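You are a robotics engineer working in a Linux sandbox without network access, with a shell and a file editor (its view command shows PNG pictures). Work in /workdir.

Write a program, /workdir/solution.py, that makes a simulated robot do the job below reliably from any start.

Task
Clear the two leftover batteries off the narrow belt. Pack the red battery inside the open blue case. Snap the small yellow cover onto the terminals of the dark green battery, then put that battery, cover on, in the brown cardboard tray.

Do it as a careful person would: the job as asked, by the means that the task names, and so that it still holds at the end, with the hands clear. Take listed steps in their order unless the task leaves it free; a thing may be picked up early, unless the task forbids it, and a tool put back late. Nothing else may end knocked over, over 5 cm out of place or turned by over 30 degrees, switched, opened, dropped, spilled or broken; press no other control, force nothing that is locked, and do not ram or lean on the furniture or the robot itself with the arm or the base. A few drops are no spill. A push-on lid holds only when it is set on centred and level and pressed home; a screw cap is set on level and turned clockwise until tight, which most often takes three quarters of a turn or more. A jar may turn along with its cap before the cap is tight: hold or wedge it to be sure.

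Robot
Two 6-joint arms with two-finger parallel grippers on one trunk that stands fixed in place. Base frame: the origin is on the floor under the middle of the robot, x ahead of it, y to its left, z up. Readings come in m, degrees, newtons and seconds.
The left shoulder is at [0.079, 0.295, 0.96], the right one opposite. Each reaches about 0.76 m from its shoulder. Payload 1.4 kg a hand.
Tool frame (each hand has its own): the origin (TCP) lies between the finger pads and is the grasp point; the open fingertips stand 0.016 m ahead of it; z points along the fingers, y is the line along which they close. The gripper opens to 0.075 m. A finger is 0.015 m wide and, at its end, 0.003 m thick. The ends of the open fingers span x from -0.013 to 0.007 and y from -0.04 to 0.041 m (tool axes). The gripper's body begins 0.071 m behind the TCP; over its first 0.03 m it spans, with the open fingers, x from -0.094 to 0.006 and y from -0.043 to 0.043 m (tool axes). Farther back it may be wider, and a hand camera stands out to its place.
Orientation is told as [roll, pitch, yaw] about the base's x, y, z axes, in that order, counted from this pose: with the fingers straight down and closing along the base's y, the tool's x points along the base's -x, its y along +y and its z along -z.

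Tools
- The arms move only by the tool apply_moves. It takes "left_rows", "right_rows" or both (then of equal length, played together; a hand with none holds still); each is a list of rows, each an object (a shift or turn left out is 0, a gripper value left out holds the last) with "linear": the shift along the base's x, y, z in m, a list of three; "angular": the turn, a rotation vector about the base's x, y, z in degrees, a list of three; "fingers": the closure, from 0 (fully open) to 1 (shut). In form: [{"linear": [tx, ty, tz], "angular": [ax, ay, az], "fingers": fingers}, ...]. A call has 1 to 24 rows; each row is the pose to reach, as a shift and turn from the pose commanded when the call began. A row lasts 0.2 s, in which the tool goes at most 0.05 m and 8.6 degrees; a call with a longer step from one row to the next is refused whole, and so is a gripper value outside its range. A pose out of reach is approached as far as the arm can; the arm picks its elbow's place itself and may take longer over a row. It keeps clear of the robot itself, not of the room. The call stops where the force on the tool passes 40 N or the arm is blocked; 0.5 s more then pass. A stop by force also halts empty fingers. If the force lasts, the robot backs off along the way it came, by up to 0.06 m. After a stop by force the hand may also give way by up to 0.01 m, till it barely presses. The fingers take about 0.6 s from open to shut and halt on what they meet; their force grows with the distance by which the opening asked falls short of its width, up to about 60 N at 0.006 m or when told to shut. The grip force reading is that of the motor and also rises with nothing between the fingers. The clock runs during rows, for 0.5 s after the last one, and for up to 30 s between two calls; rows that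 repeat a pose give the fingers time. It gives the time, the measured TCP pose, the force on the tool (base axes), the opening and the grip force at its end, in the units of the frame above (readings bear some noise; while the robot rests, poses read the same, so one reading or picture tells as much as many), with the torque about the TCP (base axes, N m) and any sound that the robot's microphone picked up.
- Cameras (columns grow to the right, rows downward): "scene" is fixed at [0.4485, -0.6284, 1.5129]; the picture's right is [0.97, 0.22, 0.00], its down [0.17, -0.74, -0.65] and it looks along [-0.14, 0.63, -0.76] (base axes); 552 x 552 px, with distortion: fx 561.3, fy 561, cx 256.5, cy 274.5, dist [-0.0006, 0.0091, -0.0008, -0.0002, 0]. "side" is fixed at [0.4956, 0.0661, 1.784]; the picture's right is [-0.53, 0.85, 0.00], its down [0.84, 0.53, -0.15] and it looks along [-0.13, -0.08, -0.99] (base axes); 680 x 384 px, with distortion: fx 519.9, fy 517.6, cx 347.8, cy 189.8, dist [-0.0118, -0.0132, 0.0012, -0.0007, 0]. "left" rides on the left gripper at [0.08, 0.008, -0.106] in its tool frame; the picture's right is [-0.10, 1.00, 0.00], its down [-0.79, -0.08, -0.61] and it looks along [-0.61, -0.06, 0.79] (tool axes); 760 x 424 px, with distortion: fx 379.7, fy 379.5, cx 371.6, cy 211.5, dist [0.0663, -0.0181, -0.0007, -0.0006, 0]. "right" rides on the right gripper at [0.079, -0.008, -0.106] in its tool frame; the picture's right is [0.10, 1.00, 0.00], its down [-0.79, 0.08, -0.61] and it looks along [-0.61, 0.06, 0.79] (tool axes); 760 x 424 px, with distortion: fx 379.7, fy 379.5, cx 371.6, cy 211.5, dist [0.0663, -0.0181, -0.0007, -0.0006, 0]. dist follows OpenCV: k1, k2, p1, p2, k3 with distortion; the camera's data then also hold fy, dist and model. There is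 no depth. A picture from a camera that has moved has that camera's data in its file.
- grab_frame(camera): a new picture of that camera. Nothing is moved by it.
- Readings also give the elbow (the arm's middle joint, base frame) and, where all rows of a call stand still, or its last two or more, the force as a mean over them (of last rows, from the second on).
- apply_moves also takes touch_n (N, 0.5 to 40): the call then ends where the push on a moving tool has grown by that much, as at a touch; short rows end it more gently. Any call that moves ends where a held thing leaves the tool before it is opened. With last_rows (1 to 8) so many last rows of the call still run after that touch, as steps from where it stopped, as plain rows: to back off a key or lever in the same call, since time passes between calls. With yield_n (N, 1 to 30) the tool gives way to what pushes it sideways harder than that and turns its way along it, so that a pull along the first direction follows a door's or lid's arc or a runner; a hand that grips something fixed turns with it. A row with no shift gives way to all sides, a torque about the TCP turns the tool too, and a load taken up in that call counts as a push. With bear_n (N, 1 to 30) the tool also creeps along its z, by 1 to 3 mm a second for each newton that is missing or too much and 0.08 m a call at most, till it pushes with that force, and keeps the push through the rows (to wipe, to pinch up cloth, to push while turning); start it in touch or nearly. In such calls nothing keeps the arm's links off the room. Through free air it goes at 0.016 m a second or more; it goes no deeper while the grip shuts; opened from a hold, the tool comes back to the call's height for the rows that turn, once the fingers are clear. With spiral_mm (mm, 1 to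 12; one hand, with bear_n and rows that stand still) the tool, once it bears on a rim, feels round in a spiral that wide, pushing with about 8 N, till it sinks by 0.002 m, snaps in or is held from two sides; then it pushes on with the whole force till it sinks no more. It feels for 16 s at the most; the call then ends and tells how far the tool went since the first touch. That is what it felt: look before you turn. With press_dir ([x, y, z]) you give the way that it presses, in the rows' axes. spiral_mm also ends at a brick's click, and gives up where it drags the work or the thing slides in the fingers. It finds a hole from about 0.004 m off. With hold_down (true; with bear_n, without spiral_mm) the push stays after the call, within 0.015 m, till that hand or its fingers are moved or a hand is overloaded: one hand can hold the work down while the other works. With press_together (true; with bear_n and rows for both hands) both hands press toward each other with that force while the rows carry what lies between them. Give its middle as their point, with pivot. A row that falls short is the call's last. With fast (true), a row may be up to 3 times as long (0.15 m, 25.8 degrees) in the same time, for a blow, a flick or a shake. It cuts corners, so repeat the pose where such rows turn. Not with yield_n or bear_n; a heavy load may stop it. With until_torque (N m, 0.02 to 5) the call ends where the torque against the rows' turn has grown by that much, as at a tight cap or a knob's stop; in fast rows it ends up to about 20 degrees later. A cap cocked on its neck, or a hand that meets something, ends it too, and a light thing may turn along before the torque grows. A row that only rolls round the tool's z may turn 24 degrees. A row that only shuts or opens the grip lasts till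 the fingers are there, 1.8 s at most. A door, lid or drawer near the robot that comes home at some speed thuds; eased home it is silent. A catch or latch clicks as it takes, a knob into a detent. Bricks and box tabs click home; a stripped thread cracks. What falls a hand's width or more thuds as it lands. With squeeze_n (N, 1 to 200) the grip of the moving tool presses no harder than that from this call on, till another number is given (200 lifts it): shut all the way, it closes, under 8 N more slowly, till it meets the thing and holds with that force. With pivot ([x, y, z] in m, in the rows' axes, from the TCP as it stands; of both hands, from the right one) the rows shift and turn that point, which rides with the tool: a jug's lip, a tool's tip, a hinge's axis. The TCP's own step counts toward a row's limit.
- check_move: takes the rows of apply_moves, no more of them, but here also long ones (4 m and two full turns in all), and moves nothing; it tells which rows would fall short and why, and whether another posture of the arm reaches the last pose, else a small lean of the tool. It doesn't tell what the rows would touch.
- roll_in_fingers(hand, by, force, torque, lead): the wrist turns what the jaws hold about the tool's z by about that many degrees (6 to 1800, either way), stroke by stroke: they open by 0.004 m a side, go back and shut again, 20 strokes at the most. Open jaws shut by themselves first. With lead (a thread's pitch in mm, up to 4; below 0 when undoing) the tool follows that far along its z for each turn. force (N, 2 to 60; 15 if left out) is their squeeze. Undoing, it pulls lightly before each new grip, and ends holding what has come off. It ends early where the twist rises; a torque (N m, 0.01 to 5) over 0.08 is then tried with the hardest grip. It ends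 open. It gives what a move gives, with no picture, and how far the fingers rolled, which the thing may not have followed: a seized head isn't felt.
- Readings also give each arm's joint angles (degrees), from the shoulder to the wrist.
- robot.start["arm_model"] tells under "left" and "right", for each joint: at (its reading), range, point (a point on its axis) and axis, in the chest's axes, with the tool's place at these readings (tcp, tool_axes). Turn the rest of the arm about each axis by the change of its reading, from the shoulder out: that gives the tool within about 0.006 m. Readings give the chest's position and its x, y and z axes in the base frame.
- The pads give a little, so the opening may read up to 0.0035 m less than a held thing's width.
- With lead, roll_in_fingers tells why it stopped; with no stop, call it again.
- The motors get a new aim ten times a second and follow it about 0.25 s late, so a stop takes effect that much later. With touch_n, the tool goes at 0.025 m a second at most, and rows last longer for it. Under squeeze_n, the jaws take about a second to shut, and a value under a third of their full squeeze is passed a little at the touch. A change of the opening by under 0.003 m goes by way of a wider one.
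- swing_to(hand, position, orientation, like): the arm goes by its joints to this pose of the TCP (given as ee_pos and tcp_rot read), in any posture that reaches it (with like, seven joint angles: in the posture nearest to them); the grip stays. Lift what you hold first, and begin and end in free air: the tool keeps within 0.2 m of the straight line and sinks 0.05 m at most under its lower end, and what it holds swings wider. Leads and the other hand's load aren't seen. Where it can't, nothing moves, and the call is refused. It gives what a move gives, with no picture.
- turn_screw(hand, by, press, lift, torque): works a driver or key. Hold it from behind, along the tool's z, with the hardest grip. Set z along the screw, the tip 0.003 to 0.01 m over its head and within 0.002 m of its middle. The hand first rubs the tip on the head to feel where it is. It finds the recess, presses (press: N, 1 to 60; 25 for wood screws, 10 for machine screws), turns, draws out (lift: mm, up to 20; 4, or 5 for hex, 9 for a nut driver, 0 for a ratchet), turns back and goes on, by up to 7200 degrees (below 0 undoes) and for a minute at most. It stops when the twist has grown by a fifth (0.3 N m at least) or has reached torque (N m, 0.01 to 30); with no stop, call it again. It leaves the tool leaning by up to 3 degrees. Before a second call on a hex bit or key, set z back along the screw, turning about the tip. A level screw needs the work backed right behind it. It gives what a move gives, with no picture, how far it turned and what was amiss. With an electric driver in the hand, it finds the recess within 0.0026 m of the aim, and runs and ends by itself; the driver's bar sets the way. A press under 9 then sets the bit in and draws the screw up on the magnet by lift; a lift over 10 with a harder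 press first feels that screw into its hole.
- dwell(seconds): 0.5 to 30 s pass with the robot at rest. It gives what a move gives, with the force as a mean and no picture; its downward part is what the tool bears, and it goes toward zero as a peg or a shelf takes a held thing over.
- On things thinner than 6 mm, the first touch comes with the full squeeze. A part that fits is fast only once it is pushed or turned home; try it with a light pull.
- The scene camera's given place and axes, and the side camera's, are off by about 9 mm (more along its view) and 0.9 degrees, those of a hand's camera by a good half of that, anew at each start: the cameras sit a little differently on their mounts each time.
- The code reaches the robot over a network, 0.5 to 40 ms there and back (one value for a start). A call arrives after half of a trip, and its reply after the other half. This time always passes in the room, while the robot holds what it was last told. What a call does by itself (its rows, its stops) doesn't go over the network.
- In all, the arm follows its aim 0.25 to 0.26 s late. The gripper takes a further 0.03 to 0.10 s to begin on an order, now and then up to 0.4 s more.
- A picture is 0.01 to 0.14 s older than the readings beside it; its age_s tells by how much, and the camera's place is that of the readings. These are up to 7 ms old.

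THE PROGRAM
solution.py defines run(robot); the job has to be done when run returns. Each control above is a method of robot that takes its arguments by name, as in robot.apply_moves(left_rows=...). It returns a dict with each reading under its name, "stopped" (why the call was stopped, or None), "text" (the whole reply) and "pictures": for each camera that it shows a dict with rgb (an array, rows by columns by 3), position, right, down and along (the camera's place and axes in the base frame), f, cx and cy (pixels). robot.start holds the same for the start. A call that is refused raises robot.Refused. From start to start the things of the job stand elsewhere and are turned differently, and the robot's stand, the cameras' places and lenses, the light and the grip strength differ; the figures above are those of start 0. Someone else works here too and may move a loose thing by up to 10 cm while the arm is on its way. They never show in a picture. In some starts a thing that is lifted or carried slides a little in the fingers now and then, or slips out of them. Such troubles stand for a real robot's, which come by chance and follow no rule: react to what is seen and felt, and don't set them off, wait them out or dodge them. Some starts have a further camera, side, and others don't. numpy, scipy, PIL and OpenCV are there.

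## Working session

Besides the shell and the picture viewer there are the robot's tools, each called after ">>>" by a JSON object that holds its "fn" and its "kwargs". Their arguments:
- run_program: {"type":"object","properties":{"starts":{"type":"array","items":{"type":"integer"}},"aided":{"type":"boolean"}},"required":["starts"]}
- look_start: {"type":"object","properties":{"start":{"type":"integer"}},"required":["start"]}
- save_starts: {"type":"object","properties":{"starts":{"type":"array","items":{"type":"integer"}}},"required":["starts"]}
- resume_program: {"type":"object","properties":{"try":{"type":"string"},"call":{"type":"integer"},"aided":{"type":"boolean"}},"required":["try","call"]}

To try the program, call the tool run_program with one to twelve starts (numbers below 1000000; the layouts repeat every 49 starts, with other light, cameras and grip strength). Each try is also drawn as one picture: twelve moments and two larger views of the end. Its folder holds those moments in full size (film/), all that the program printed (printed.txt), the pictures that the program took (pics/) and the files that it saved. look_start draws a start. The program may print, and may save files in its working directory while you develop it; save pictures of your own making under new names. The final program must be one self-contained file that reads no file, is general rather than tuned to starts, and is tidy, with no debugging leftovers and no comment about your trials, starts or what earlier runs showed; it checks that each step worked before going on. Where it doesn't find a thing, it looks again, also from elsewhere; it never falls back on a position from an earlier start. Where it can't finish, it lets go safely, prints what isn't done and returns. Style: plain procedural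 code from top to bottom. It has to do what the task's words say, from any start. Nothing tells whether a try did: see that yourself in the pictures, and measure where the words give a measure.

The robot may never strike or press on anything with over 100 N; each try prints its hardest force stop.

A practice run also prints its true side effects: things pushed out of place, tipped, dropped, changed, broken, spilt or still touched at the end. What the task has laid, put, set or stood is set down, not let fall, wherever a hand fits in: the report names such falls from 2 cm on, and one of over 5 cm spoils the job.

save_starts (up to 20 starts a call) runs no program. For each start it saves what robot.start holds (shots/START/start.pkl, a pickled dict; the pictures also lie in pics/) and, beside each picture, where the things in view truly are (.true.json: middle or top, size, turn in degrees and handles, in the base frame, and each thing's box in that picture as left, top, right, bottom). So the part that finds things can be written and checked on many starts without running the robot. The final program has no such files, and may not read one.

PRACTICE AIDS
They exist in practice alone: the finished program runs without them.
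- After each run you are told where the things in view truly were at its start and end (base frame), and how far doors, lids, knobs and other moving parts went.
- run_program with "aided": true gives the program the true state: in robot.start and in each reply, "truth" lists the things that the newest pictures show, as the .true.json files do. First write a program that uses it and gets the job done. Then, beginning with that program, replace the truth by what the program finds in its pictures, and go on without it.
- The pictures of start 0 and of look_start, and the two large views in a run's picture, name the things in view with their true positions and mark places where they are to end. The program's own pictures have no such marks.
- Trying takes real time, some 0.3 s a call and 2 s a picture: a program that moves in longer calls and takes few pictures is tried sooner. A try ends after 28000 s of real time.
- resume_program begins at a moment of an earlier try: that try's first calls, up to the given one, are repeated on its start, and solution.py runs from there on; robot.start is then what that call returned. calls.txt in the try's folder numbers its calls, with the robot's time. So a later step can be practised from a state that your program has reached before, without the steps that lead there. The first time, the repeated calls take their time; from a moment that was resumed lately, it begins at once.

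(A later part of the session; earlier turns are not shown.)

```bash
cd /workdir; sed -n 421,830p solution.py
```

```text
def balanced(view):
    """A picture's colours as shares of the belt's white; a dim and grainy one is smoothed between its edges."""
    arm, rgb = ARM[view["hand"]], view["rgb"].astype(np.float32)
    belt = grid(np.linspace(0.38, 0.8, 85), np.linspace(-0.45, 0.4, 121), [BELT_Z])
    pixels = project(view, carried(inv(camera_pose(view["hand"])), belt))
    colours = np.stack([sample(channel, pixels) for channel in cv2.split(cv2.blur(rgb, (5, 5)))], -1)
    colours = np.vstack([colours[colours.min(1) > 0], rgb[::60, ::60].reshape(-1, 3) + 1])
    white = np.median(colours[colours.min(1) >= 0.8 * np.percentile(colours.min(1), 92)], 0)
    arm["tints"].append(white / white.mean())
    rgb /= np.median(arm["tints"], 0) * white.mean()
    grain = np.mean(abs(np.diff(rgb[..., 0] - rgb[..., 1])))
    arm["dim"] = grain > 0.025
    if arm["dim"]:
        rgb = cv2.GaussianBlur(rgb, (0, 0), 0.5)
        for _ in range(2):
            rgb = cv2.bilateralFilter(rgb, 0, 3 * grain, 5)
    return rgb


def prepare(hand, picture):
    """A picture with the pixels in each thing's colour marked."""
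    view = {"fy": picture["f"], "dist": np.zeros(5), **picture, "hand": hand}
    view["rgb"] = balanced(view)
    smooth = cv2.GaussianBlur(view["rgb"], (0, 0), 1.1)
    red, green, blue = cv2.split(smooth)
    hue, vivid, bright = cv2.split(cv2.cvtColor(smooth, cv2.COLOR_RGB2HSV))
    colour = view["colour"] = {
        "tray": (abs(hue - 29) < 9) & (vivid > 0.35),
        "case": (abs(hue - 217) < 12) & (vivid > 0.4),
        "cover": (abs(hue - 48) < 8) & (vivid > 0.5) & (bright > 0.15),
        "green": (abs(hue - 138) < 30) & (vivid > 0.12) & (vivid * bright > 0.035),
        "red": (red - green > np.minimum(0.028, 0.008 + 0.05 * bright)) & (blue - green > 0.3 * (green - red))
        & (red > blue - 0.01),
    }
    dark = view["dark"] = (bright < 0.5) & ~colour["tray"] & ~colour["case"] & ~colour["green"]
    greenish = colour["green"] | (green - np.maximum(red, blue) > 0.015) & (bright < 0.7)
    view["inside"] = dict(colour, green=greenish, red=colour["red"] | dark, gap=dark, fingers=dark)
    view["belt"] = (vivid < 0.16) & (bright > 0.5) & ~colour["red"]
    view["channels"], view["mouth"] = (red, green, blue), {name: np.zeros(dark.shape, bool) for name in RIM}
    return view


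def peer_into(view, box):
    """A container's light tints its battery: in there, all that lacks the container's colour counts as that."""
    colour, (red, green, blue) = view["colour"], view["channels"]
    top = SHAPE[box][0][:, 2].max() / MM
    mouth = silhouette(view, expected(view["hand"], box)[0], [prism(*INSIDE[box][0] * 2 / MM, top, top)])
    lining = mouth & colour[box] & view["clear"]
    if lining.sum() < 100 + 0.4 * (mouth & view["clear"]).sum():
        return
    if box == "case":
        name, plain = "red", (blue - red < 0.45 * np.median((blue - red)[lining])) & ~colour["green"]
    else:
        warmth = (red - green) / (red + green + 0.01)
        name, plain = "green", warmth < 0.65 * np.median(warmth[lining])
    colour[name][mouth] = view["inside"][name][mouth] = (plain & ~colour["cover"])[mouth]
    colour[box][mouth] &= ~plain[mouth]
    view["mouth"][name] = mouth


def outline(view, name, pose, parts):
    """Points along a thing's rim in its own frame, the rim's way there, and the points per edge."""
    edges = []
    if name == "fingers":
        first, second = finger_outlines(ARM[view["hand"]]["opening"])
        for finger in (first, second[::-1]):
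            edges += [(a, b, []) for a, b in zip(finger, finger[1:])]
    else:
        rays = [carried(pose, part) @ view["camera"][:3, :3].T for part in parts]
        flat = [(ray[:, :2] / np.maximum(-ray[:, 2:], MM) * 1000).astype(np.float32) for ray in rays]
        hulls = [cv2.convexHull(corners, returnPoints=False)[:, 0] for corners in flat]
        for index in range(len(parts) if name == "cover" else 1):
            others = [project(view, carried(pose, part[hull])).astype(np.float32)
                      for part, hull in zip(parts, hulls) if part is not parts[index]]
            corners = parts[index][hulls[index]]
            edges += [(a, b, others) for a, b in zip(corners, np.roll(corners, -1, 0))]
    rows = []
    for a, b, others in edges:
        ends = carried(pose, np.array([a, b]))
        length = view["f"] * norm(np.subtract(*(ends / norm(ends, axis=1, keepdims=True))))
        if length > 6:
            count = min(int(length / 3), 40)
            points = a + np.linspace(2.5 / length, 1 - 2.5 / length, count)[:, None] * (b - a)
            for point, pixel in zip(points, project(view, carried(pose, points)).tolist()):
                if all(cv2.pointPolygonTest(other, pixel, True) < -1.5 for other in others):
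                    rows.append(np.r_[point, (b - a) / norm(b - a), count])
    rows = np.reshape(rows, (-1, 7))
    if name in HOME:    # a battery's glossy side mirrors the belt when it is seen edge on
        eye, half = inv(pose)[:2, 3], parts[0][:, :2].max(0)
        edge_on = abs((abs(eye) - half) / norm(pose[:3, 3]) - 0.11) < 0.11
        rows = rows[~(edge_on & (np.sign(eye) * rows[:, :2] > half - MM)).any(1)]
    return rows[:, :3], rows[:, 3:6], rows[:, 6]


def find_rim(view, name, mix, pixels, normals, window):
    """How far along each normal the picture shows the thing's rim, and whether it does."""
    steps = np.arange(-np.ceil(window) - 3, np.ceil(window) + 3.1, 0.5)
    line = pixels[:, None] + normals[:, None] * steps[:, None]
    beside = normals[:, None, ::-1] * [1, -1]
    colours = [cv2.remap(view["rgb"], np.float32(line + side * beside), None, cv2.INTER_LINEAR) for side in (-1, 0, 1)]
    fall = -2 * gaussian_filter1d(np.mean(colours, 0) @ mix, 1.6, axis=1, order=1)
    inside, clear = sample(view["inside"][name], line), sample(view["clear"], line)
    beyond = ~sample(view["colour"].get(name, view["inside"][name]), line)
    score = fall * (fall >= np.roll(fall, 1, 1)) * (fall >= np.roll(fall, -1, 1)) * (fall > 0.025)
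    score *= (np.roll(inside, 3, 1) | np.roll(inside, 6, 1)) & np.roll(beyond, -6, 1)
    score *= np.roll(clear, 3, 1) & np.roll(clear, -3, 1) & (abs(steps) <= window)
    best = np.clip((score / (1 + (steps / window) ** 2)).argmax(1), 1, len(steps) - 2)
    rows = np.arange(len(best))
    before, peak, after = (fall[rows, best + side] for side in (-1, 0, 1))
    between = 0.25 * (before - after) / np.minimum(before - 2 * peak + after, -1e-9)
    return steps[best] + np.clip(between, -0.5, 0.5), score[rows, best] > 0


def fit(view, name, start, doubt, window):
    """Fit a thing's outline to the picture, from a pose in the camera's frame with this covariance."""
    backdrop = view["colour"]["case"] if name == "red" else (view["channels"][2] < 0.33) & ~view["colour"]["cover"]
    place = view["camera"] @ start
    parts = [carried(inv(place), np.maximum(carried(place, part), [-9, -9, BELT_Z + BELT_NAP]))
             for part in SHAPE.get(name, [])]
    open_to_view = unhidden(view, name)
    pose = start
    for window in np.geomspace(window, 2.5, 5 + int(window / 7)):
        points, ways, counts = outline(view, name, pose, parts)
        pixels = project(view, carried(pose, points))
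        ways = project(view, carried(pose, points + 1e-5 * ways)) - pixels
        normals = ways[:, ::-1] * [-1, 1] / (norm(ways, axis=1, keepdims=True) + 1e-12)
        shown = sample(view["clear"], pixels) & sample(open_to_view, pixels - 3 * normals)
        if shown.sum() < 8:
            return None
        points, normals, counts, pixels = points[shown], normals[shown], counts[shown], pixels[shown]
        mix, halo, roughness = (DARK_RIM if sample(backdrop, pixels + 3 * normals).mean() > 0.15 else RIM)[name]
        offsets, found = find_rim(view, name, mix, pixels, normals, window)
        rim = pixels + normals * (offsets - halo)[:, None]
        blur = np.hypot(0.15, roughness * view["f"] / carried(pose, points)[:, 2])
        for scale in (0.6, 0.3, 0.2):
            poses = nudged(pose, np.vstack([np.zeros(6), 1e-6 * np.eye(6)]))
            misses = ((project(view, carried(poses, points)) - rim) * normals).sum(-1)
            miss, effect = misses[0], (misses[1:] - misses[0]) / 1e-6
            trust = found / (0.3**2 + counts * blur**2 / 2) / (1 + (miss / (scale * window + blur)) ** 2) ** 2
            weight, slope = effect * trust @ effect.T, effect * trust @ miss
            sighting = {"pose": pose, "weight": weight, "slope": slope}
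            pose = nudged(pose, -inv(np.eye(6) + doubt @ weight) @ (doubt @ slope + difference(pose, start)))
    matched = found & (abs(miss) < 1 + 2 * blur)
    overlap = 1.0
    if name in view["colour"]:
        shape = silhouette(view, pose, parts) & open_to_view
        touched = np.any([patch for patch in view["patches"] if (shape & patch).sum() > 0.1 * patch.sum()], 0)
        overlap = (shape & touched).sum() / max((shape | touched).sum(), 1)
    return dict(sighting, score=matched.mean() * overlap, shown=shown.mean())


def unhidden(view, name):
    """The pixels in which neither the hand nor another thing may stand in front of this one."""
    others = np.any([mask for other, mask in view["colour"].items() if other not in (name, "red")], 0)
    return view["clear"] & (~shrunk(others, 1) | shrunk(view["mouth"][name] & ~view["colour"]["cover"], 2))


def hidden(view, name):
    """Whether something stands in front of nearly all of the place where a thing is expected."""
    shape = silhouette(view, expected(view["hand"], name)[0], SHAPE[name])
    return (shape & unhidden(view, name)).sum() < 0.3 * shape.sum()


def colour_shows(view, name):
    """Whether the picture has a small thing's colour where that is expected."""
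    if name not in ANCHOR or name not in ("red", "green", "cover"):
        return False
    pose = expected(view["hand"], name)[0]
    shape = silhouette(view, pose, SHAPE[name]) & unhidden(view, name)
    about = silhouette(view, pose, SHAPE[name], int(2 * MM * view["f"] / norm(pose[:3, 3]))) & view["clear"]
    behind_battery = HOLDER[name] == "green" and pose[:3, 2] @ pose[:3, 3] > 0
    dark_end = view["dark"] & (name == "green" and toppled(name))
    return (view["inside"][name] | dark_end)[about].sum() > 30 + (0 if behind_battery else 0.5 * shape.sum())


def patches(view, name):
    """The largest patches in a thing's colour, with the holes that print and glare leave filled."""
    if name not in view["colour"]:
        return []
    mask = np.uint8(view["colour"][name] & view["clear"])
    mask = cv2.morphologyEx(mask, cv2.MORPH_OPEN, np.ones((3, 3), np.uint8))
    bridge = int(9 * MM * view["f"] / max(view["camera"][2, 3] - BELT_Z, 0.12))
    _, groups = cv2.connectedComponents(cv2.dilate(mask, np.ones((bridge, bridge), np.uint8)))
    groups *= mask
    filled = []
    for group in 1 + np.argsort(-np.bincount(groups.ravel())[1:])[:5]:
        hull = cv2.convexHull(cv2.findNonZero(np.uint8(groups == group)))
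        filled.append(cv2.fillConvexPoly(np.zeros_like(mask), hull, 1).astype(bool))
    open_to_view = unhidden(view, name) | (mask > 0)
    return [patch & open_to_view for patch in filled]


def floor_under(name, point):
    """The height of what a thing at this point would stand on."""
    for box, (half, floor) in INSIDE.items():
        if name not in INSIDE and box in ANCHOR and (abs(carried(inv(pose_of(box)), point)[0, :2]) < half).all():
            return BELT_Z + floor
    return BELT_Z


def belt_middle():
    """Roughly how far ahead the narrow belt runs, going by the things on it."""
    return np.median([pose_of(name)[0, 3] for name in ANCHOR] or [0.5])


def gap_guesses(view):
    """The pose of the longest dark slit that runs between two belts behind the things, if there is one."""
    lines = shift(grid(belt_middle() + np.arange(0, 0.2, 0.002), [0], [BELT_Z + BELT_NAP]))
    lines = lines[:, None] @ turn(Z, np.arange(-10, 11) * DEG)
    pixels = project(view, carried(inv(view["camera"]) @ lines, grid([0], np.linspace(-0.38, 0.38, 100), [0])))
    dark, belt = sample(view["inside"]["gap"] & view["clear"], pixels), sample(view["belt"], pixels)
    slit = (dark & np.roll(belt, 6, 0) & np.roll(belt, -6, 0)).sum(-1)
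    return [lines.reshape(-1, 4, 4)[gaussian_filter1d(1.0 * slit, 1.5, 0).argmax()]] if slit.max() > 15 else []


def guesses(view, name):
    """Resting poses at which a thing would cover a patch of its colour, the likeliest first."""
    eye, to_camera = view["camera"][:3, 3], inv(view["camera"])
    corners = np.vstack(SHAPE[name])
    size = np.sort(np.ptp(corners, axis=0))
    cell = norm(size) / 24
    cells = grid(np.arange(-32, 33), np.arange(-32, 33), [0]) * cell
    votes = np.float32(2 * np.any(view["patches"], 0) - 1) * unhidden(view, name)
    ranked = []
    for patch in view["patches"]:
        rows, columns = np.nonzero(patch)
        ray = view["camera"][:3, :3] @ [columns.mean() - view["cx"], rows.mean() - view["cy"], view["f"]]
        scale = (BELT_Z + size[0] / 2 - eye[2]) / min(ray[2], -1)
        middle = eye + scale * ray
        if len(rows) * scale**2 < 0.2 * size[0] * size[2] or not (0.3 < middle[0] < 0.85 and abs(middle[1]) < 0.6):
            continue
        evidence = sample(votes, project(view, carried(to_camera, middle + cells)), 1).reshape(65, 65)
        for rest in RESTS[name]:
            poses = shift(middle) @ turn(Z, np.arange(0, 180, 10) * DEG) @ rest
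            candidates = []
            for pose in resting(name, poses, floor_under(name, middle)):
                rays = carried(pose, corners) - eye
                shadow = (eye + rays * (middle[2] - eye[2]) / np.minimum(rays[:, 2:], -MM) - middle) / cell
                stencil = np.zeros((65, 65), np.float32)
                cv2.fillConvexPoly(stencil, cv2.convexHull(np.int32((shadow[:, 1::-1] + 32) * 16)), 1, shift=4)
                cover = cv2.filter2D(evidence, -1, stencil, borderType=cv2.BORDER_CONSTANT)
                candidates.append((cover.max(), shift(cells[cover.argmax()]) @ pose))
            scores = np.array([score for score, _ in candidates])
            peaks = np.flatnonzero((scores >= np.roll(scores, 1)) & (scores > np.roll(scores, -1)))
            ranked += [candidates[peak] for peak in peaks[np.argsort(-scores[peaks])[:2]]]
    return [pose for score, pose in sorted(ranked, key=lambda entry: -entry[0])[:6] if score > 30]


def standing_doubt(name):
    """How well a thing's pose is known from the mere fact that it rests somewhere."""
    tilt, height = {"green": (1.0, 0.3), "red": (1, 0.6), "cover": (0.3, 0.2), "gap": (0.02, 0.1)}.get(name, (0.3, 0.5))
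    return spread(tilt, 0.05 if name == "gap" else 60, 100, height) * ([1, 1, 1, 1, 0, 1] if name == "gap" else 1)


def search(view, name, misfit):
    """The best fit of a thing anywhere in the picture, if it is convincing.

    More is asked of it while the thing's colour shows at the known place, unless the outline is a misfit there.
    """
    known = snapshot()
    before = pose_of(name) if name in ANCHOR else UPRIGHT
    in_place = name in FOUND - FALLEN and not misfit and colour_shows(view, name) or name == "cover" and capped()
    best, least = None, 0.7 if in_place else 0.43 if name in FALLEN else 0.5
    for guess in gap_guesses(view) if name == "gap" else guesses(view, name):
        usual = np.allclose(guess[2, :3], RESTS[name][0][2, :3], atol=0.1)
        lengthwise = 0 if usual else 2
        if (usual or name == "green") and guess[:3, lengthwise] @ before[:3, lengthwise] < 0:
            guess = nudged(guess, np.r_[np.pi * Z, 0, 0, 0])
        believe(name, guess, standing_doubt(name) * [1, 1, 0.2, 0.1, 0.1, 1])
        pose, effect = expected(view["hand"], name)
        window = np.clip(0.1 * norm(np.ptp(SHAPE[name][0], axis=0)) * view["f"] / norm(pose[:3, 3]), 5, 20)
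        sighting = fit(view, name, pose, effect @ COVARIANCE @ effect.T, window)
        elsewhere = norm(guess[:2, 3] - before[:2, 3]) > 30 * MM and not in_place
        enough = 0.15 if name == "gap" else 0.45 if usual and (elsewhere or name in INSIDE) else 0.75
        if sighting and sighting["shown"] > enough:
            sighting["score"] -= 0 if usual or name in FALLEN - {"red"} else 0.1
            if sighting["score"] > (best["score"] if best else least):
                best = dict(sighting, guess=shift(guess[:3, 3]) if name == "gap" else guess)
    restore(known)
    return best


def follow(view, name):
    """Fit a thing near where it is expected."""
    pose, effect = expected(view["hand"], name)
    doubt = effect @ COVARIANCE @ effect.T
    window = 3 + 3 * np.sqrt(doubt[3, 3] + doubt[4, 4]) * view["f"] / norm(pose[:3, 3])
    return fit(view, name, pose, doubt, min(window, 25))


def observe(view, name):
    """Bring what is known of a thing up to date; returns whether the picture shows it."""
    if name == "cover" and capped() and colour_shows(view, name):
        return True
    hand = view["hand"]
    view["camera"] = camera_pose(hand)
    view["patches"] = patches(view, name)
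    tracked = name in FOUND or HOLDER.get(name) or name == "fingers"
    near = follow(view, name) if tracked else None
    score = near["score"] if near else 0
    on_rim = name in FOUND & FALLEN and propped(name, pose_of(name)) and colour_shows(view, name)
    if score < 0.65 and not on_rim and name not in ["fingers"] + load(hand):
        anywhere = search(view, name, near and near["shown"] > 0.75 and score < 0.15)
        if anywhere and anywhere["score"] > score + 0.15:
            if name in FOUND and fuse(hand, name, anywhere, 25):
                return True
            if name not in FOUND - {"gap"} or norm(anywhere["pose"][:3, 3]) < FAR_OFF:
                view["puzzling"] |= name in FOUND
                believe(name, anywhere["guess"], standing_doubt(name))
                fuse(hand, name, anywhere, np.inf)
                loosen(name, standing_doubt(name) * (1 - anywhere["shown"]) / 3)
                return True
    fitted = score > 0.4 and near["shown"] > 0.2
    if fitted and fuse(hand, name, near, 25):
        return True
    view["puzzling"] |= fitted or name in load(hand)
    return tracked and not fitted and colour_shows(view, name)


def tell_ends(view):
    """The top of a toppled green battery is the end at which terminals and labels break its colour."""
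    marks = np.vstack([grid(np.linspace(-9, 9, 7), np.linspace(-4, 4, 4), [21.5]),
                       grid(np.linspace(-9, 9, 7), [-8.3, 8.3], np.linspace(11, 19, 4))]) * MM
    poses = pose_of("green") @ np.array([UPRIGHT, shift(-2.6 * MM * Z) @ turn(X, np.pi)])
    rays = carried(inv(poses), view["camera"][None, :3, 3]) - marks
    facing = np.maximum((rays * np.trunc(marks / SHAPE["green"][0].max(0))).sum(-1) / norm(rays, axis=-1), 0)
    votes = np.where(view["colour"]["green"], -1.0, 2.0) * view["clear"]
    evidence = (facing * sample(votes, project(view, carried(inv(view["camera"]) @ poses, marks)))).sum(1)
    if evidence[1] > evidence[0] + 10:
        believe("green", poses[1], spread(1, 3, 2, 0.5))


def rejoin(view):
    """A cover that was not heard coming off, and has green behind it, is still on its battery."""
    battery = pose_of("cover") @ inv(SEAT)
    shape = silhouette(view, inv(view["camera"]) @ battery, SHAPE["green"]) & unhidden(view, "green")
    if (shape & view["colour"]["green"]).sum() > 0.2 * shape.sum():
        believe("green", resting("green", battery, floor_under("green", battery[:3, 3])), spread(1, 5, 2, 0.5))
        believe("cover", pose_of("green") @ SEAT, SEAT_DOUBT, "green")
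        view["seen"].add("green")


def filling(views, name, poses):
    """How well a battery at each of these poses, in its container's frame, fills its patch in all the views."""
    marks = grid(*[np.linspace(-1, 1, count) for count in (5, 4, 8)])
    points = carried(poses, marks[(abs(marks) == 1).sum(1) > 1] * SHAPE[name][0].max(0))
    within = (abs(points[..., :2]) < INSIDE[HOME[name]][0]).all(-1)
    low = points[..., 2] < SHAPE[HOME[name]][0][:, 2].max()
    compass, misfit = YAWS[:, :2, 0].T, 0
    for view in views:
        pixels = project(view, carried(view["container"], points))
        shown = sample(view["clear"], pixels) & ~(low & (sample(view["mouth"][name], pixels) != within))
        extents = (pixels @ compass).max(1, where=shown[..., None], initial=-9999)
        misfit += np.log1p((extents - (view["patch"] @ compass).max(0)) ** 2 / 4).mean(1)
    return np.exp(-misfit / len(views))


def fit_at_rim(views, name):
    """The pose that best fills a battery's patches, be it on a floor, leaning or on the rim, and how well it does."""
    box, dice = pose_of(HOME[name]), np.random.default_rng(0)
    rim, sides = SHAPE[HOME[name]][0][:, 2].max(), np.array([FLAT, ON_EDGE])
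    leaning = turn(X, np.r_[0, 30:75:5, 90] * DEG)[:, None] @ np.array([FLAT, turn(Z, 90 * DEG) @ ON_EDGE])
    poses = np.vstack([resting(name, sides, rim), *resting(name, leaning, INSIDE[HOME[name]][1] / 2 - rim)])
    poses = (shift((inv(box) @ pose_of(name))[:3, 3] * [1, 1, 0]) @ YAWS[:, None] @ poses).reshape(-1, 4, 4)
    scores = np.zeros(len(poses))
    for reach in np.geomspace(1, 0.02, 80):
        others = nudged(poses, reach * spread(0, 25, 20, 0) * dice.normal(size=(len(poses), 6)))
        rivals = filling(views, name, others)
        poses, scores = np.where((rivals > scores)[:, None, None], others, poses), np.maximum(rivals, scores)
    scores[poses[:, 2, 3] > rim / 3] *= 0.8     # it is likelier to lie than to stand out over the rim
    return box @ poses[scores.argmax()], scores.max()


def note_clutter(view):
    """Count the places where the belt looks bare, and those where something unknown darkens it."""
    unexplained = view["clear"].copy()
    for name in ANCHOR:
        unexplained &= ~silhouette(view, expected(view["hand"], name)[0], SHAPE[name], 3) | (name == "gap")
    places = ROOM_CORNER + CELL * grid(*map(np.arange, ROOM_CELLS), [0])
    pixels = project(view, carried(inv(camera_pose(view["hand"])), places)).reshape(*ROOM_CELLS, 2)
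    CLUTTER[:] += sample(unexplained * np.where(view["rgb"].min(2) < 0.35, 1.0, -3.0), pixels)
    for name in view["seen"] - {"gap"}:     # it may have been counted while it was unknown
        under = norm(places - pose_of(name)[:3, 3], axis=1).reshape(ROOM_CELLS) < 38 * MM
        CLUTTER[under] = np.minimum(CLUTTER[under], 0)


def examine(hand, picture):
    """Learn all that one picture of a hand's camera tells.

    Where it contradicts what was known, the arm is suspected first, and only then the things.
    """
    view = prepare(hand, picture)
    held = load(hand)
    known = snapshot()
    for looseness in (1, 5):
        restore(known)
        forget((hand, "play"), looseness * ARM_DOUBT["play"])
        view.update(puzzling=False, clear=np.ones(view["belt"].shape, bool))
        if held:
            loosen(held[0], looseness * SLIDE[held[0]])
        else:
            observe(view, "fingers")
        view["clear"] = past_the_hand(view)
        view["seen"] = {name for name in held if observe(view, name)}
        for name in held:
            view["clear"] &= ~silhouette(view, expected(hand, name)[0], SHAPE[name], 2)
        for name in SHAPE:
            if name not in held and observe(view, name):
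                view["seen"].add(name)
            if name in INSIDE and name in view["seen"] | FOUND:
```

```bash
cd /workdir; sed -n 831,1210p solution.py
```

```text
                peer_into(view, name)
            if name == "green" and name in view["seen"] - set(held) and toppled(name):
                tell_ends(view)
            if name == "cover" and name in view["seen"] and snapped() and not (HOLDER["cover"] or HOLDER["green"]):
                rejoin(view)
        if not view["puzzling"]:
            break
    else:
        UPSETS.append("a puzzling picture")
    FOUND.update(view["seen"])
    note_clutter(view)
    return view


# ---------------------------------------------------------------- planning

JOINT_LOW = np.array([-100, -60, -57, -176, -84, -116]) * DEG
JOINT_HIGH = np.array([100, 110, 70, -6, 84, 116]) * DEG
GAPE = 16 * MM      # how much wider than a thing the fingers open to take it
LET_GO = {"red": 7 * MM, "green": GAPE, "cover": GAPE}      # and to leave it
ASTRIDE = {"red": 10 * MM, "green": 10 * MM, "cover": 5.5 * MM}    # how near its grip a hand must be to close
DETOUR = 5          # the cost of setting a thing down on the way
POOR_SIGHT = 1.5    # and of working with a hand whose camera is dim
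HOVER = {"case": 46 * MM, "tray": 90 * MM, "green": 35 * MM}   # how high over its goal a thing is brought
EARLY_TOUCH = {"case": 16 * MM, "tray": 24 * MM}    # how early a battery that has slid down may meet the floor


class Setback(Exception):
    """A step did not work out; the job goes on from whatever a fresh look shows."""


def hand_at(place, heading, tilt=0.0):
    return shift(place) @ turn(Z, heading) @ turn(Y, -tilt) @ FINGERS_DOWN


def joints_at(hand, tool):
    """The readings at which the tool truly has these poses."""
    return joints_for(hand, inv(stand_error(hand)) @ tool) - joint_errors(hand)


def joint_room(joints):
    """How far the joints are from their limits. The elbow's angle counts half, as it gains little reach there."""
    return (np.minimum(joints - JOINT_LOW, JOINT_HIGH - joints) * [1, 1, 0.5, 1, 1, 1]).min(-1)


def within_reach(hand, tool):
    """The readings for a pose, with the tool leaning outward as far as the reach demands."""
    outward = (tool[:3, 3] - SHOULDER[hand]) * [1, 1, 0]
    leans = np.outer(np.arange(0, 60) * DEG, np.r_[np.cross(outward, Z) / norm(outward), 0, 0, 0])
    joints = joints_at(hand, nudged(tool, leans))
    return joints[np.argmax(np.minimum(joint_room(joints), 0))]


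def hand_points(opening):
    """Points all over the lower side of a hand, in its tool frame."""
    points = []
    for back in np.arange(0, 80, 10):
        for x in np.linspace(-min(6 + 0.9 * back, 80), 7, 2 + back // 15):
            points += [(x, side * (opening / MM / 2 + out), 16 - back)
                       for side in (-1, 1) for out in (0, np.interp(back, [0, 28, 70], [3, 8, 25]))]
    body = grid(np.linspace(-94, 6, 7), np.linspace(-55, 55, 8), [-68])
    camera = CAMERA / MM + grid([-12, 0, 12], [-30, -15, 0, 15, 30], [-12, 12])
    return np.vstack([points, body, camera]) * MM


def free_space(*ignored):
    """The distance from each cell of the room above the belt to the nearest thing."""
    heights = CLUTTER_HEIGHT * cv2.morphologyEx(np.float32(CLUTTER > 0), cv2.MORPH_OPEN, np.ones((7, 7)))
    for name in SHAPE:
        if name in ANCHOR and name != "gap" and name not in ignored and not HOLDER[name]:
            solids = [corners_of(name)]
            if name in INSIDE:
                solids.append(carried(pose_of(name), prism(*INSIDE[name][0] * 2 / MM, 0, 0)) * [1, 1, 0])
            for solid in solids:
                footprint = cv2.convexHull(np.int32((solid - ROOM_CORNER)[:, 1::-1] / CELL * 16))
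                cv2.fillConvexPoly(heights, footprint, solid[:, 2].max() - BELT_Z, shift=4)
                cv2.polylines(heights, [footprint], True, solids[0][:, 2].max() - BELT_Z, shift=4)
    return distance_transform_edt(heights[..., None] <= np.arange(48) * CELL, CELL) - CELL / 2


def clearance(space, poses, points):
    """How near these points come to any thing, at each of the poses."""
    cells = np.rint((carried(poses, points) - ROOM_CORNER) / CELL).astype(int)
    return space[tuple(np.moveaxis(np.clip(cells, 0, np.array(space.shape) - 1), -1, 0))].min(-1)


def crowded(hand, tool, opening, space):
    """Whether at this pose the fingers would pass near a thing as they narrow to an opening."""
    swept = np.vstack([hand_points(stage) for stage in np.linspace(opening, ARM[hand]["opening"], 5)])
    return opening < ARM[hand]["opening"] and clearance(space, tool, swept) < 20 * MM


def awkwardness(hand, tools, opening, space):
    """A cost for working at each tool pose; endless where it is out of reach or in something's way."""
    room = joint_room(joints_at(hand, tools))
    cost = np.full(room.shape, np.inf)
    usable = (room > 1.5 * DEG) & (tools[..., 2, 2] < -0.3)
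    tools, points = tools[usable], hand_points(opening)
    room = np.minimum(room[usable], joint_room(joints_at(hand, raised(tools, 30 * MM))))
    gap = np.minimum(clearance(space, tools, points),
                     carried(tools, points[points[:, 2] < -20 * MM])[..., 2].min(-1) - BELT_Z)
    tilt = -np.arcsin(tools[:, 2, 0])
    cost[usable] = (np.where(gap > 2 * MM, 12 * np.exp(-gap / (5 * MM)), np.inf)
                    + 3 * np.exp(-room / (6 * DEG)) + ((tilt - 10 * DEG) / (30 * DEG)) ** 2)
    return cost + POOR_SIGHT * ARM[hand]["dim"]


def body_grips(name, pose, skews=UPRIGHT[None]):
    """The ways to take a resting thing by two sides: tool poses in its frame, and widths.

    A capped battery that stands is taken the narrowest way only, since the fingers would else pry the cover off.
    One that is propped up is taken by the part that stands out over the case's rim.
    """
    corners = carried(pose, np.vstack(SHAPE[name]))
    bottom, top = np.sort(corners[:, 2])[[0, -1]]
    lowest = bottom + (0 if name == "cover" else 3.5 * MM)
    ends = np.sort(carried(inv(pose_of(name)), corners_of(name)), axis=0)[[0, -1]]
    size, aim, grips, widths = ends[1] - ends[0], np.r_[carried(pose, ends).mean(0)[:2], top - 19 * MM], [], []
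    if propped(name, pose):
        aim = np.average(corners, 0, corners[:, 2] - bottom)
        aim[2] = min(top - 3 * MM, corners_of("case")[:, 2].max() + 14 * MM)
    axes = [axis for axis in np.argsort(size) if abs(pose[2, axis]) <= max(0.3, abs(pose[2, :3]).min())]
    for axis in axes[:1] if load(name) and 2 not in axes else axes:
        fingers = np.vstack(finger_outlines(size[axis] + GAPE))
        for side, tilt in grid([0, np.pi], np.arange(-35, 61, 5) * DEG):
            tools = hand_at(aim, np.arctan2(-pose[0, axis], pose[1, axis]) + side, tilt) @ skews @ shift(-8 * MM * Z)
            too_low = lowest - carried(tools, fingers)[..., 2].min(-1, keepdims=True)
            grips += list(inv(pose) @ raised(tools, np.maximum(too_low, 0)))
            widths += [size[axis]] * len(tools)
    return np.array(grips), np.array(widths)


def skewed_grips(name, pose):
    """The handiest grips that are a little aslant or off the middle, for a thing that allows no proper one."""
    skews = grid(*[[-1, 0, 1]] * 3)
    slant = turn(X, 15 * DEG * skews[:, 2])
    skews[:, 2] = abs(skews[:, 2])
    grips, widths = body_grips(name, pose, slant @ shift(skews * [6, 4, 4] * MM))
    cost = taking_cost(name, (grips, widths), free_space(name)).min(0) + np.resize(abs(skews).sum(1), len(grips))
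    return cheapest(grips, cost, 20)[0], cheapest(widths, cost, 20)[0]


def rib_grips(name, pose):
    """The ways to take the cover by its rib, with the fingertips standing on its plate."""
    rib = SHAPE[name][-1]
    grips = np.array([hand_at(0 * Z, heading, tilt) @ shift([-3 * MM * np.sign(tilt), 0, -13 * MM])
                      for heading, tilt in grid([0, np.pi], np.arange(-30, 46, 5) * DEG)])
    grips = raised(grips, rib[:, 2].min() - carried(grips, FINGER)[..., 2].min(-1, keepdims=True))
    return grips, np.full(len(grips), np.ptp(rib[:, 1]))


def handling(poses, grips, widths, space, gape=GAPE):
    """The cost, by hand, pose and grip, of taking or leaving a thing at these poses."""
    cost = np.zeros((len(HANDS), len(poses), len(grips)))
    for index, hand in enumerate(HANDS):
        for width in set(widths):
            tools = poses[:, None] @ grips[widths == width]
            cost[index][:, widths == width] = awkwardness(hand, tools, width + gape, space)
    return cost + (widths / (45 * MM)) ** 2


def taking_cost(name, ways, space):
    """The cost, by hand and grip, of taking a thing from where it is, with the camera's view of it free."""
    pose = pose_of(name)
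    eyes = raised(pose @ ways[0], 20 * MM) @ shift(CAMERA)
    sight = clearance(space, np.eye(4), np.linspace(pose[:3, 3], eyes[:, :3, 3], 60, axis=1))
    return handling(pose[None], *ways, space)[:, 0] + 20 * (sight < 5 * MM)


def cheapest(poses, costs, count=240):
    order = np.argsort(costs)[:count]
    return poses[order], costs[order]


def belt_spots(name, rest):
    """Poses on the narrow belt, and a cost for crowding other things or the belt's edge there."""
    behind = pose_of("gap")[0, 3]
    places = grid(behind - np.arange(0.03, 0.16, 0.025), np.arange(-0.24, 0.25, 0.03), [0])
    places = [place for place in places if floor_under(name, place) == BELT_Z]
    poses = resting(name, (shift(places)[:, None] @ YAWS @ rest).reshape(-1, 4, 4), BELT_Z)
    gap = clearance(free_space(name), shift(poses[:, :3, 3] * [1, 1, 0]), np.zeros((1, 3)))
    edge = np.exp((behind - 0.155 - poses[:, 0, 3]) / 0.02)
    return poses[gap > 38 * MM], (8 * np.exp(-gap / (20 * MM)) + 0.5 * edge)[gap > 38 * MM]


def leaning_spots(hand, name):
    """Poses on the belt for a held thing, which at a high cost may lean about the line between the fingers."""
    poses, costs = belt_spots(name, levelled(name))
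    leans = np.array([0, 5, -5, 10, -10, 15, -15, 25, -25, 45, -45])
    poses = poses[:, None] @ turn(tool_pose(hand)[:3, 1] @ pose_of(name)[:3, :3], leans * DEG)
    return resting(name, poses, BELT_Z).reshape(-1, 4, 4), (costs[:, None] + 2 * abs(leans)).ravel()


def berths(name, rest):
    """Poses in a battery's container, and a cost for coming near its walls."""
    box = HOME[name]
    half, floor = INSIDE[box]
    places = grid(*(np.linspace(-1, 1, 5)[:, None] * (half - 22 * MM)).T * 0.85, [0])
    poses = (shift(places)[:, None] @ YAWS @ rest).reshape(-1, 4, 4)
    gap = (half - abs(carried(poses, 1.05 * np.vstack(SHAPE[name]))[..., :2])).min((1, 2))
    heading = np.arctan2(pose_of(box)[1, 0], pose_of(box)[0, 0])
    poses = resting(name, shift(pose_of(box)[:3, 3]) @ turn(Z, heading) @ poses, BELT_Z + floor)
    return poses[gap > 4 * MM], 12 * np.exp(-gap[gap > 4 * MM] / (0.15 * half[1]))


def seats(batteries):
    """The cover's two poses on the green battery, for each pose of that."""
    return (batteries[..., None, :, :] @ turn(Z, np.array([0, np.pi])) @ SEAT).reshape(-1, 4, 4)


def capping_cost(batteries, *gone):
    """The cost, by pose and grip, of bringing the cover onto the green battery if that stands at these poses."""
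    ways = rib_grips("cover", pose_of("cover"))
    cost = taking_cost("cover", ways, free_space("cover", *gone))[:, None]
    cost = cost + 2 * handling(seats(batteries), *ways, free_space("cover", "green"))
    return cost.min(0).reshape(-1, 2, len(ways[0])).min(1)


def capping_spots():
    """The best poses at which to cap the green battery, out of the way of the hand that takes the cover."""
    poses, costs = belt_spots("green", UPRIGHT)
    tools = pose_of("cover") @ rib_grips("cover", pose_of("cover"))[0]
    hands = carried(tools, np.vstack([hand_points(GAPE), np.linspace(0, CAMERA, 12)]))
    in_the_way = np.transpose([cdist(poses[:, :3, 3], points).min(1) < 45 * MM for points in hands])
    costs += np.where(in_the_way, np.inf, capping_cost(poses, "green")).min(1)
    return cheapest(poses, costs, min((costs <= costs.min() + 2).sum(), 240))


def onward_cost(name, poses, goals, goal_costs):
    """The cost of bringing a thing in one go from each of these poses to the best goal."""
    ways, space = body_grips(name, poses[0]), free_space(name)
    leaving = (handling(goals, *ways, space, LET_GO[name]) + goal_costs[:, None]).min(1, keepdims=True)
    return (handling(poses, *ways, space) + leaving).min((0, 2))


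def turning_cost(tools):
    """A slight preference, by hand, for tool poses that the hand is already over."""
    misses = np.array([difference(tools, tool_pose(hand)) for hand in HANDS])
    return 1 - np.exp(-norm(misses[..., :3], axis=-1) / (12 * DEG) - norm(misses[..., 3:5], axis=-1) / (20 * MM))


def best_grip(name, ways, goals, goal_costs):
    """The cost, hand, grip and width of the best way to take a thing to one of the goals."""
    pose = pose_of(name)
    grips, widths = ways(name, pose)
    cost = taking_cost(name, (grips, widths), free_space(name, HOLDER[name])) + turning_cost(pose @ grips)
    space = free_space(name, "green") if ways is rib_grips else free_space(name)
    cost += (handling(goals, grips, widths, space, LET_GO[name]) + goal_costs[:, None]).min(1)
    hand, grip = np.unravel_index(cost.argmin(), cost.shape)
    return cost.min(), HANDS[hand], grips[grip], widths[grip]


def best_goal(hand, name, goals, goal_costs, space):
    """The goal at which the hand can best leave what it holds."""
    grip = inv(pose_of(name)) @ tool_pose(hand)
    cost = goal_costs + awkwardness(hand, goals @ grip, ARM[hand]["opening"] + LET_GO[name], space)
    cost += turning_cost(goals @ grip)[HANDS.index(hand)]
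    if cost.min() == np.inf:
        raise Setback(f"the {hand} hand reaches no place for the {WORDS[name]}")
    return goals[cost.argmin()]


def route(hand, goal):
    """Joint angles up from here, across and down to the goal, high enough even if the load slides down."""
    start, space = tool_pose(hand), free_space()
    held = [corners_of(name) - slid * SLIDE[name][5] * Z for name in load(hand) for slid in (0, 8)]
    points = np.vstack([hand_points(ARM[hand]["opening"])] + [carried(inv(start), corners) for corners in held])
    for height in np.arange(min(start[2, 3], goal[2, 3], BELT_Z + 0.17), BELT_Z + 0.18, 0.01):
        def lifted(tool):
            return within_reach(hand, raised(tool, max(height - tool[2, 3], 0)))
        across = np.linspace(lifted(start), lifted(goal), 9) + joint_errors(hand)
        across = np.array([lifted(tool) for tool in stand_error(hand) @ frames(hand, across)[-1]])
        swept = frames(hand, np.linspace(across[:-1], across[1:], 5) + joint_errors(hand))[-1]
        if clearance(space, stand_error(hand) @ swept, points).min() > 14 * MM:
            break
    return [*across, within_reach(hand, goal)]


# ---------------------------------------------------------------- moving

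PARKED = {"left": hand_at([0.3, 0.36, 0.98], 0), "right": hand_at([0.3, -0.36, 0.98], 0)}


def play(robot, hand, rows, **options):
    reply = robot.apply_moves(**{hand + "_rows": rows}, **options)
    take_readings(reply)
    if reply["stopped"] or "out of reach" in reply["text"]:
        for arm in ARM.values() if reply["stopped"] else [ARM[hand]]:
            arm["aim"] = arm["joints"]
        ARM[hand]["stopped"] = True
        raise Setback(reply["stopped"] or f"the {hand} arm fell short")


def renew_aim(robot, hand):
    """After a stop, command the arm to the pose it stands at, so that its commanded pose is known again."""
    reply = robot.dwell(seconds=0.5)
    ARM[hand]["stopped"] = False
    take_readings(robot.swing_to(hand=hand, position=reply[hand + "_ee_pos"], orientation=reply[hand + "_tcp_rot"],
                                 like=reply[hand + "_joint angles"]))
    ARM[hand]["aim"] = joints_for(hand, read_pose(reply, hand))


def command(robot, hand, aims, stride, pause=1):
    """Lead the commanded pose through these joint angles, by at most stride a row."""
    arm = ARM[hand]
    aims = np.vstack([arm["aim"], aims])
    aims = np.linspace(aims[:-1], aims[1:], 6, axis=1).reshape(-1, 6)
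    tools = frames(hand, aims)[-1]
    steps = difference(tools[1:], tools[:-1])
    rows = np.r_[0, np.cumsum(np.maximum(norm(steps[:, 3:], axis=1) / stride, norm(steps[:, :3], axis=1) / (7 * DEG)))]
    marks = np.r_[np.linspace(0, rows[-1], int(rows[-1]) + 2)[1:], np.full(pause, rows[-1])]
    aims = np.transpose([np.interp(marks, rows, angles) for angles in aims.T])
    for first in range(0, len(aims), 24):
        steps = difference(frames(hand, aims[first:first + 24])[-1], frames(hand, arm["aim"])[-1])
        play(robot, hand, [{"linear": step[3:].tolist(), "angular": (step[:3] / DEG).tolist()} for step in steps])
        arm["aim"] = aims[first + len(steps) - 1]


def drive(robot, hand, path, stride, pause=1):
    """Bring the joints along a path, commanding them ahead by as much as friction holds them back."""
    arm = ARM[hand]
    if joint_room(np.array(path)).min() < -2.5 * DEG:
        raise Setback(f"the {hand} arm cannot reach that far")
    path = np.vstack([arm["joints"], path])
    lead, aims = arm["aim"] - arm["joints"], []
    for joints, step in zip(path[1:], np.diff(path, axis=0)):
        slack = np.maximum(FRICTION_LAG - np.sign(step) * (lead + DROOP), 0)
        lead = lead + np.sign(step) * slack * (1 - np.exp(-abs(step) / FRICTION_LAG))
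        aims.append(joints + lead)
    command(robot, hand, aims, stride, pause)


def straight(robot, hand, goal):
    start = tool_pose(hand)
    step = difference(goal, start)
    parts = np.linspace(0, 1, 2 + int(norm(step[3:]) / (4 * MM)))[1:]
    drive(robot, hand, [within_reach(hand, nudged(start, part * step)) for part in parts], 10 * MM)


def is_low(hand):
    return tool_pose(hand)[2, 3] < BELT_Z + 0.11


def lift(robot, hand, height):
    if is_low(hand):
        straight(robot, hand, raised(tool_pose(hand), height))


def travel(robot, hand, goal):
    """Go to a pose in free air, with the other hand out of the way."""
    for other in HANDS:
        if other != hand:
            park(robot, other)
    drive(robot, hand, route(hand, goal), (20 if load(hand) else 30) * MM, 2)


def park(robot, hand):
    if norm(difference(PARKED[hand], tool_pose(hand))[3:]) > 50 * MM:
        drive(robot, hand, route(hand, PARKED[hand]), 30 * MM)


def steer(robot, hand, step):
    """Turn and shift the tool a little. The elbow rests, so that each other joint has a direction of its own."""
    joints = ARM[hand]["joints"]
    tools = frames(hand, joints + joint_errors(hand) + 1e-6 * np.diag([1, 1, 0, 1, 1, 1]))[-1]
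    worth = np.array([0.02, 0.02, 0.02, 1, 1, 1])
    change = np.linalg.lstsq((difference(tools, tools[2]) * worth).T / 1e-6, step * worth, rcond=1e-6)[0]
    drive(robot, hand, [joints + change], 4 * MM)


def press(robot, hand, force):
    """Bear straight down with about this force, and with none to the sides."""
    poses = frames(hand, ARM[hand]["joints"] + joint_errors(hand))
    lead = torques(poses, (poses[-1] @ shift(20 * MM * Z))[:3, 3], -force * Z) / STIFFNESS
    lead[1] += FRICTION_LAG[1] * (force > 0)
    command(robot, hand, [ARM[hand]["joints"] + lead], 6 * MM)


def borne(hand):
    """Whether the arm is held up, or the wrist held back, by more than friction accounts for."""
```

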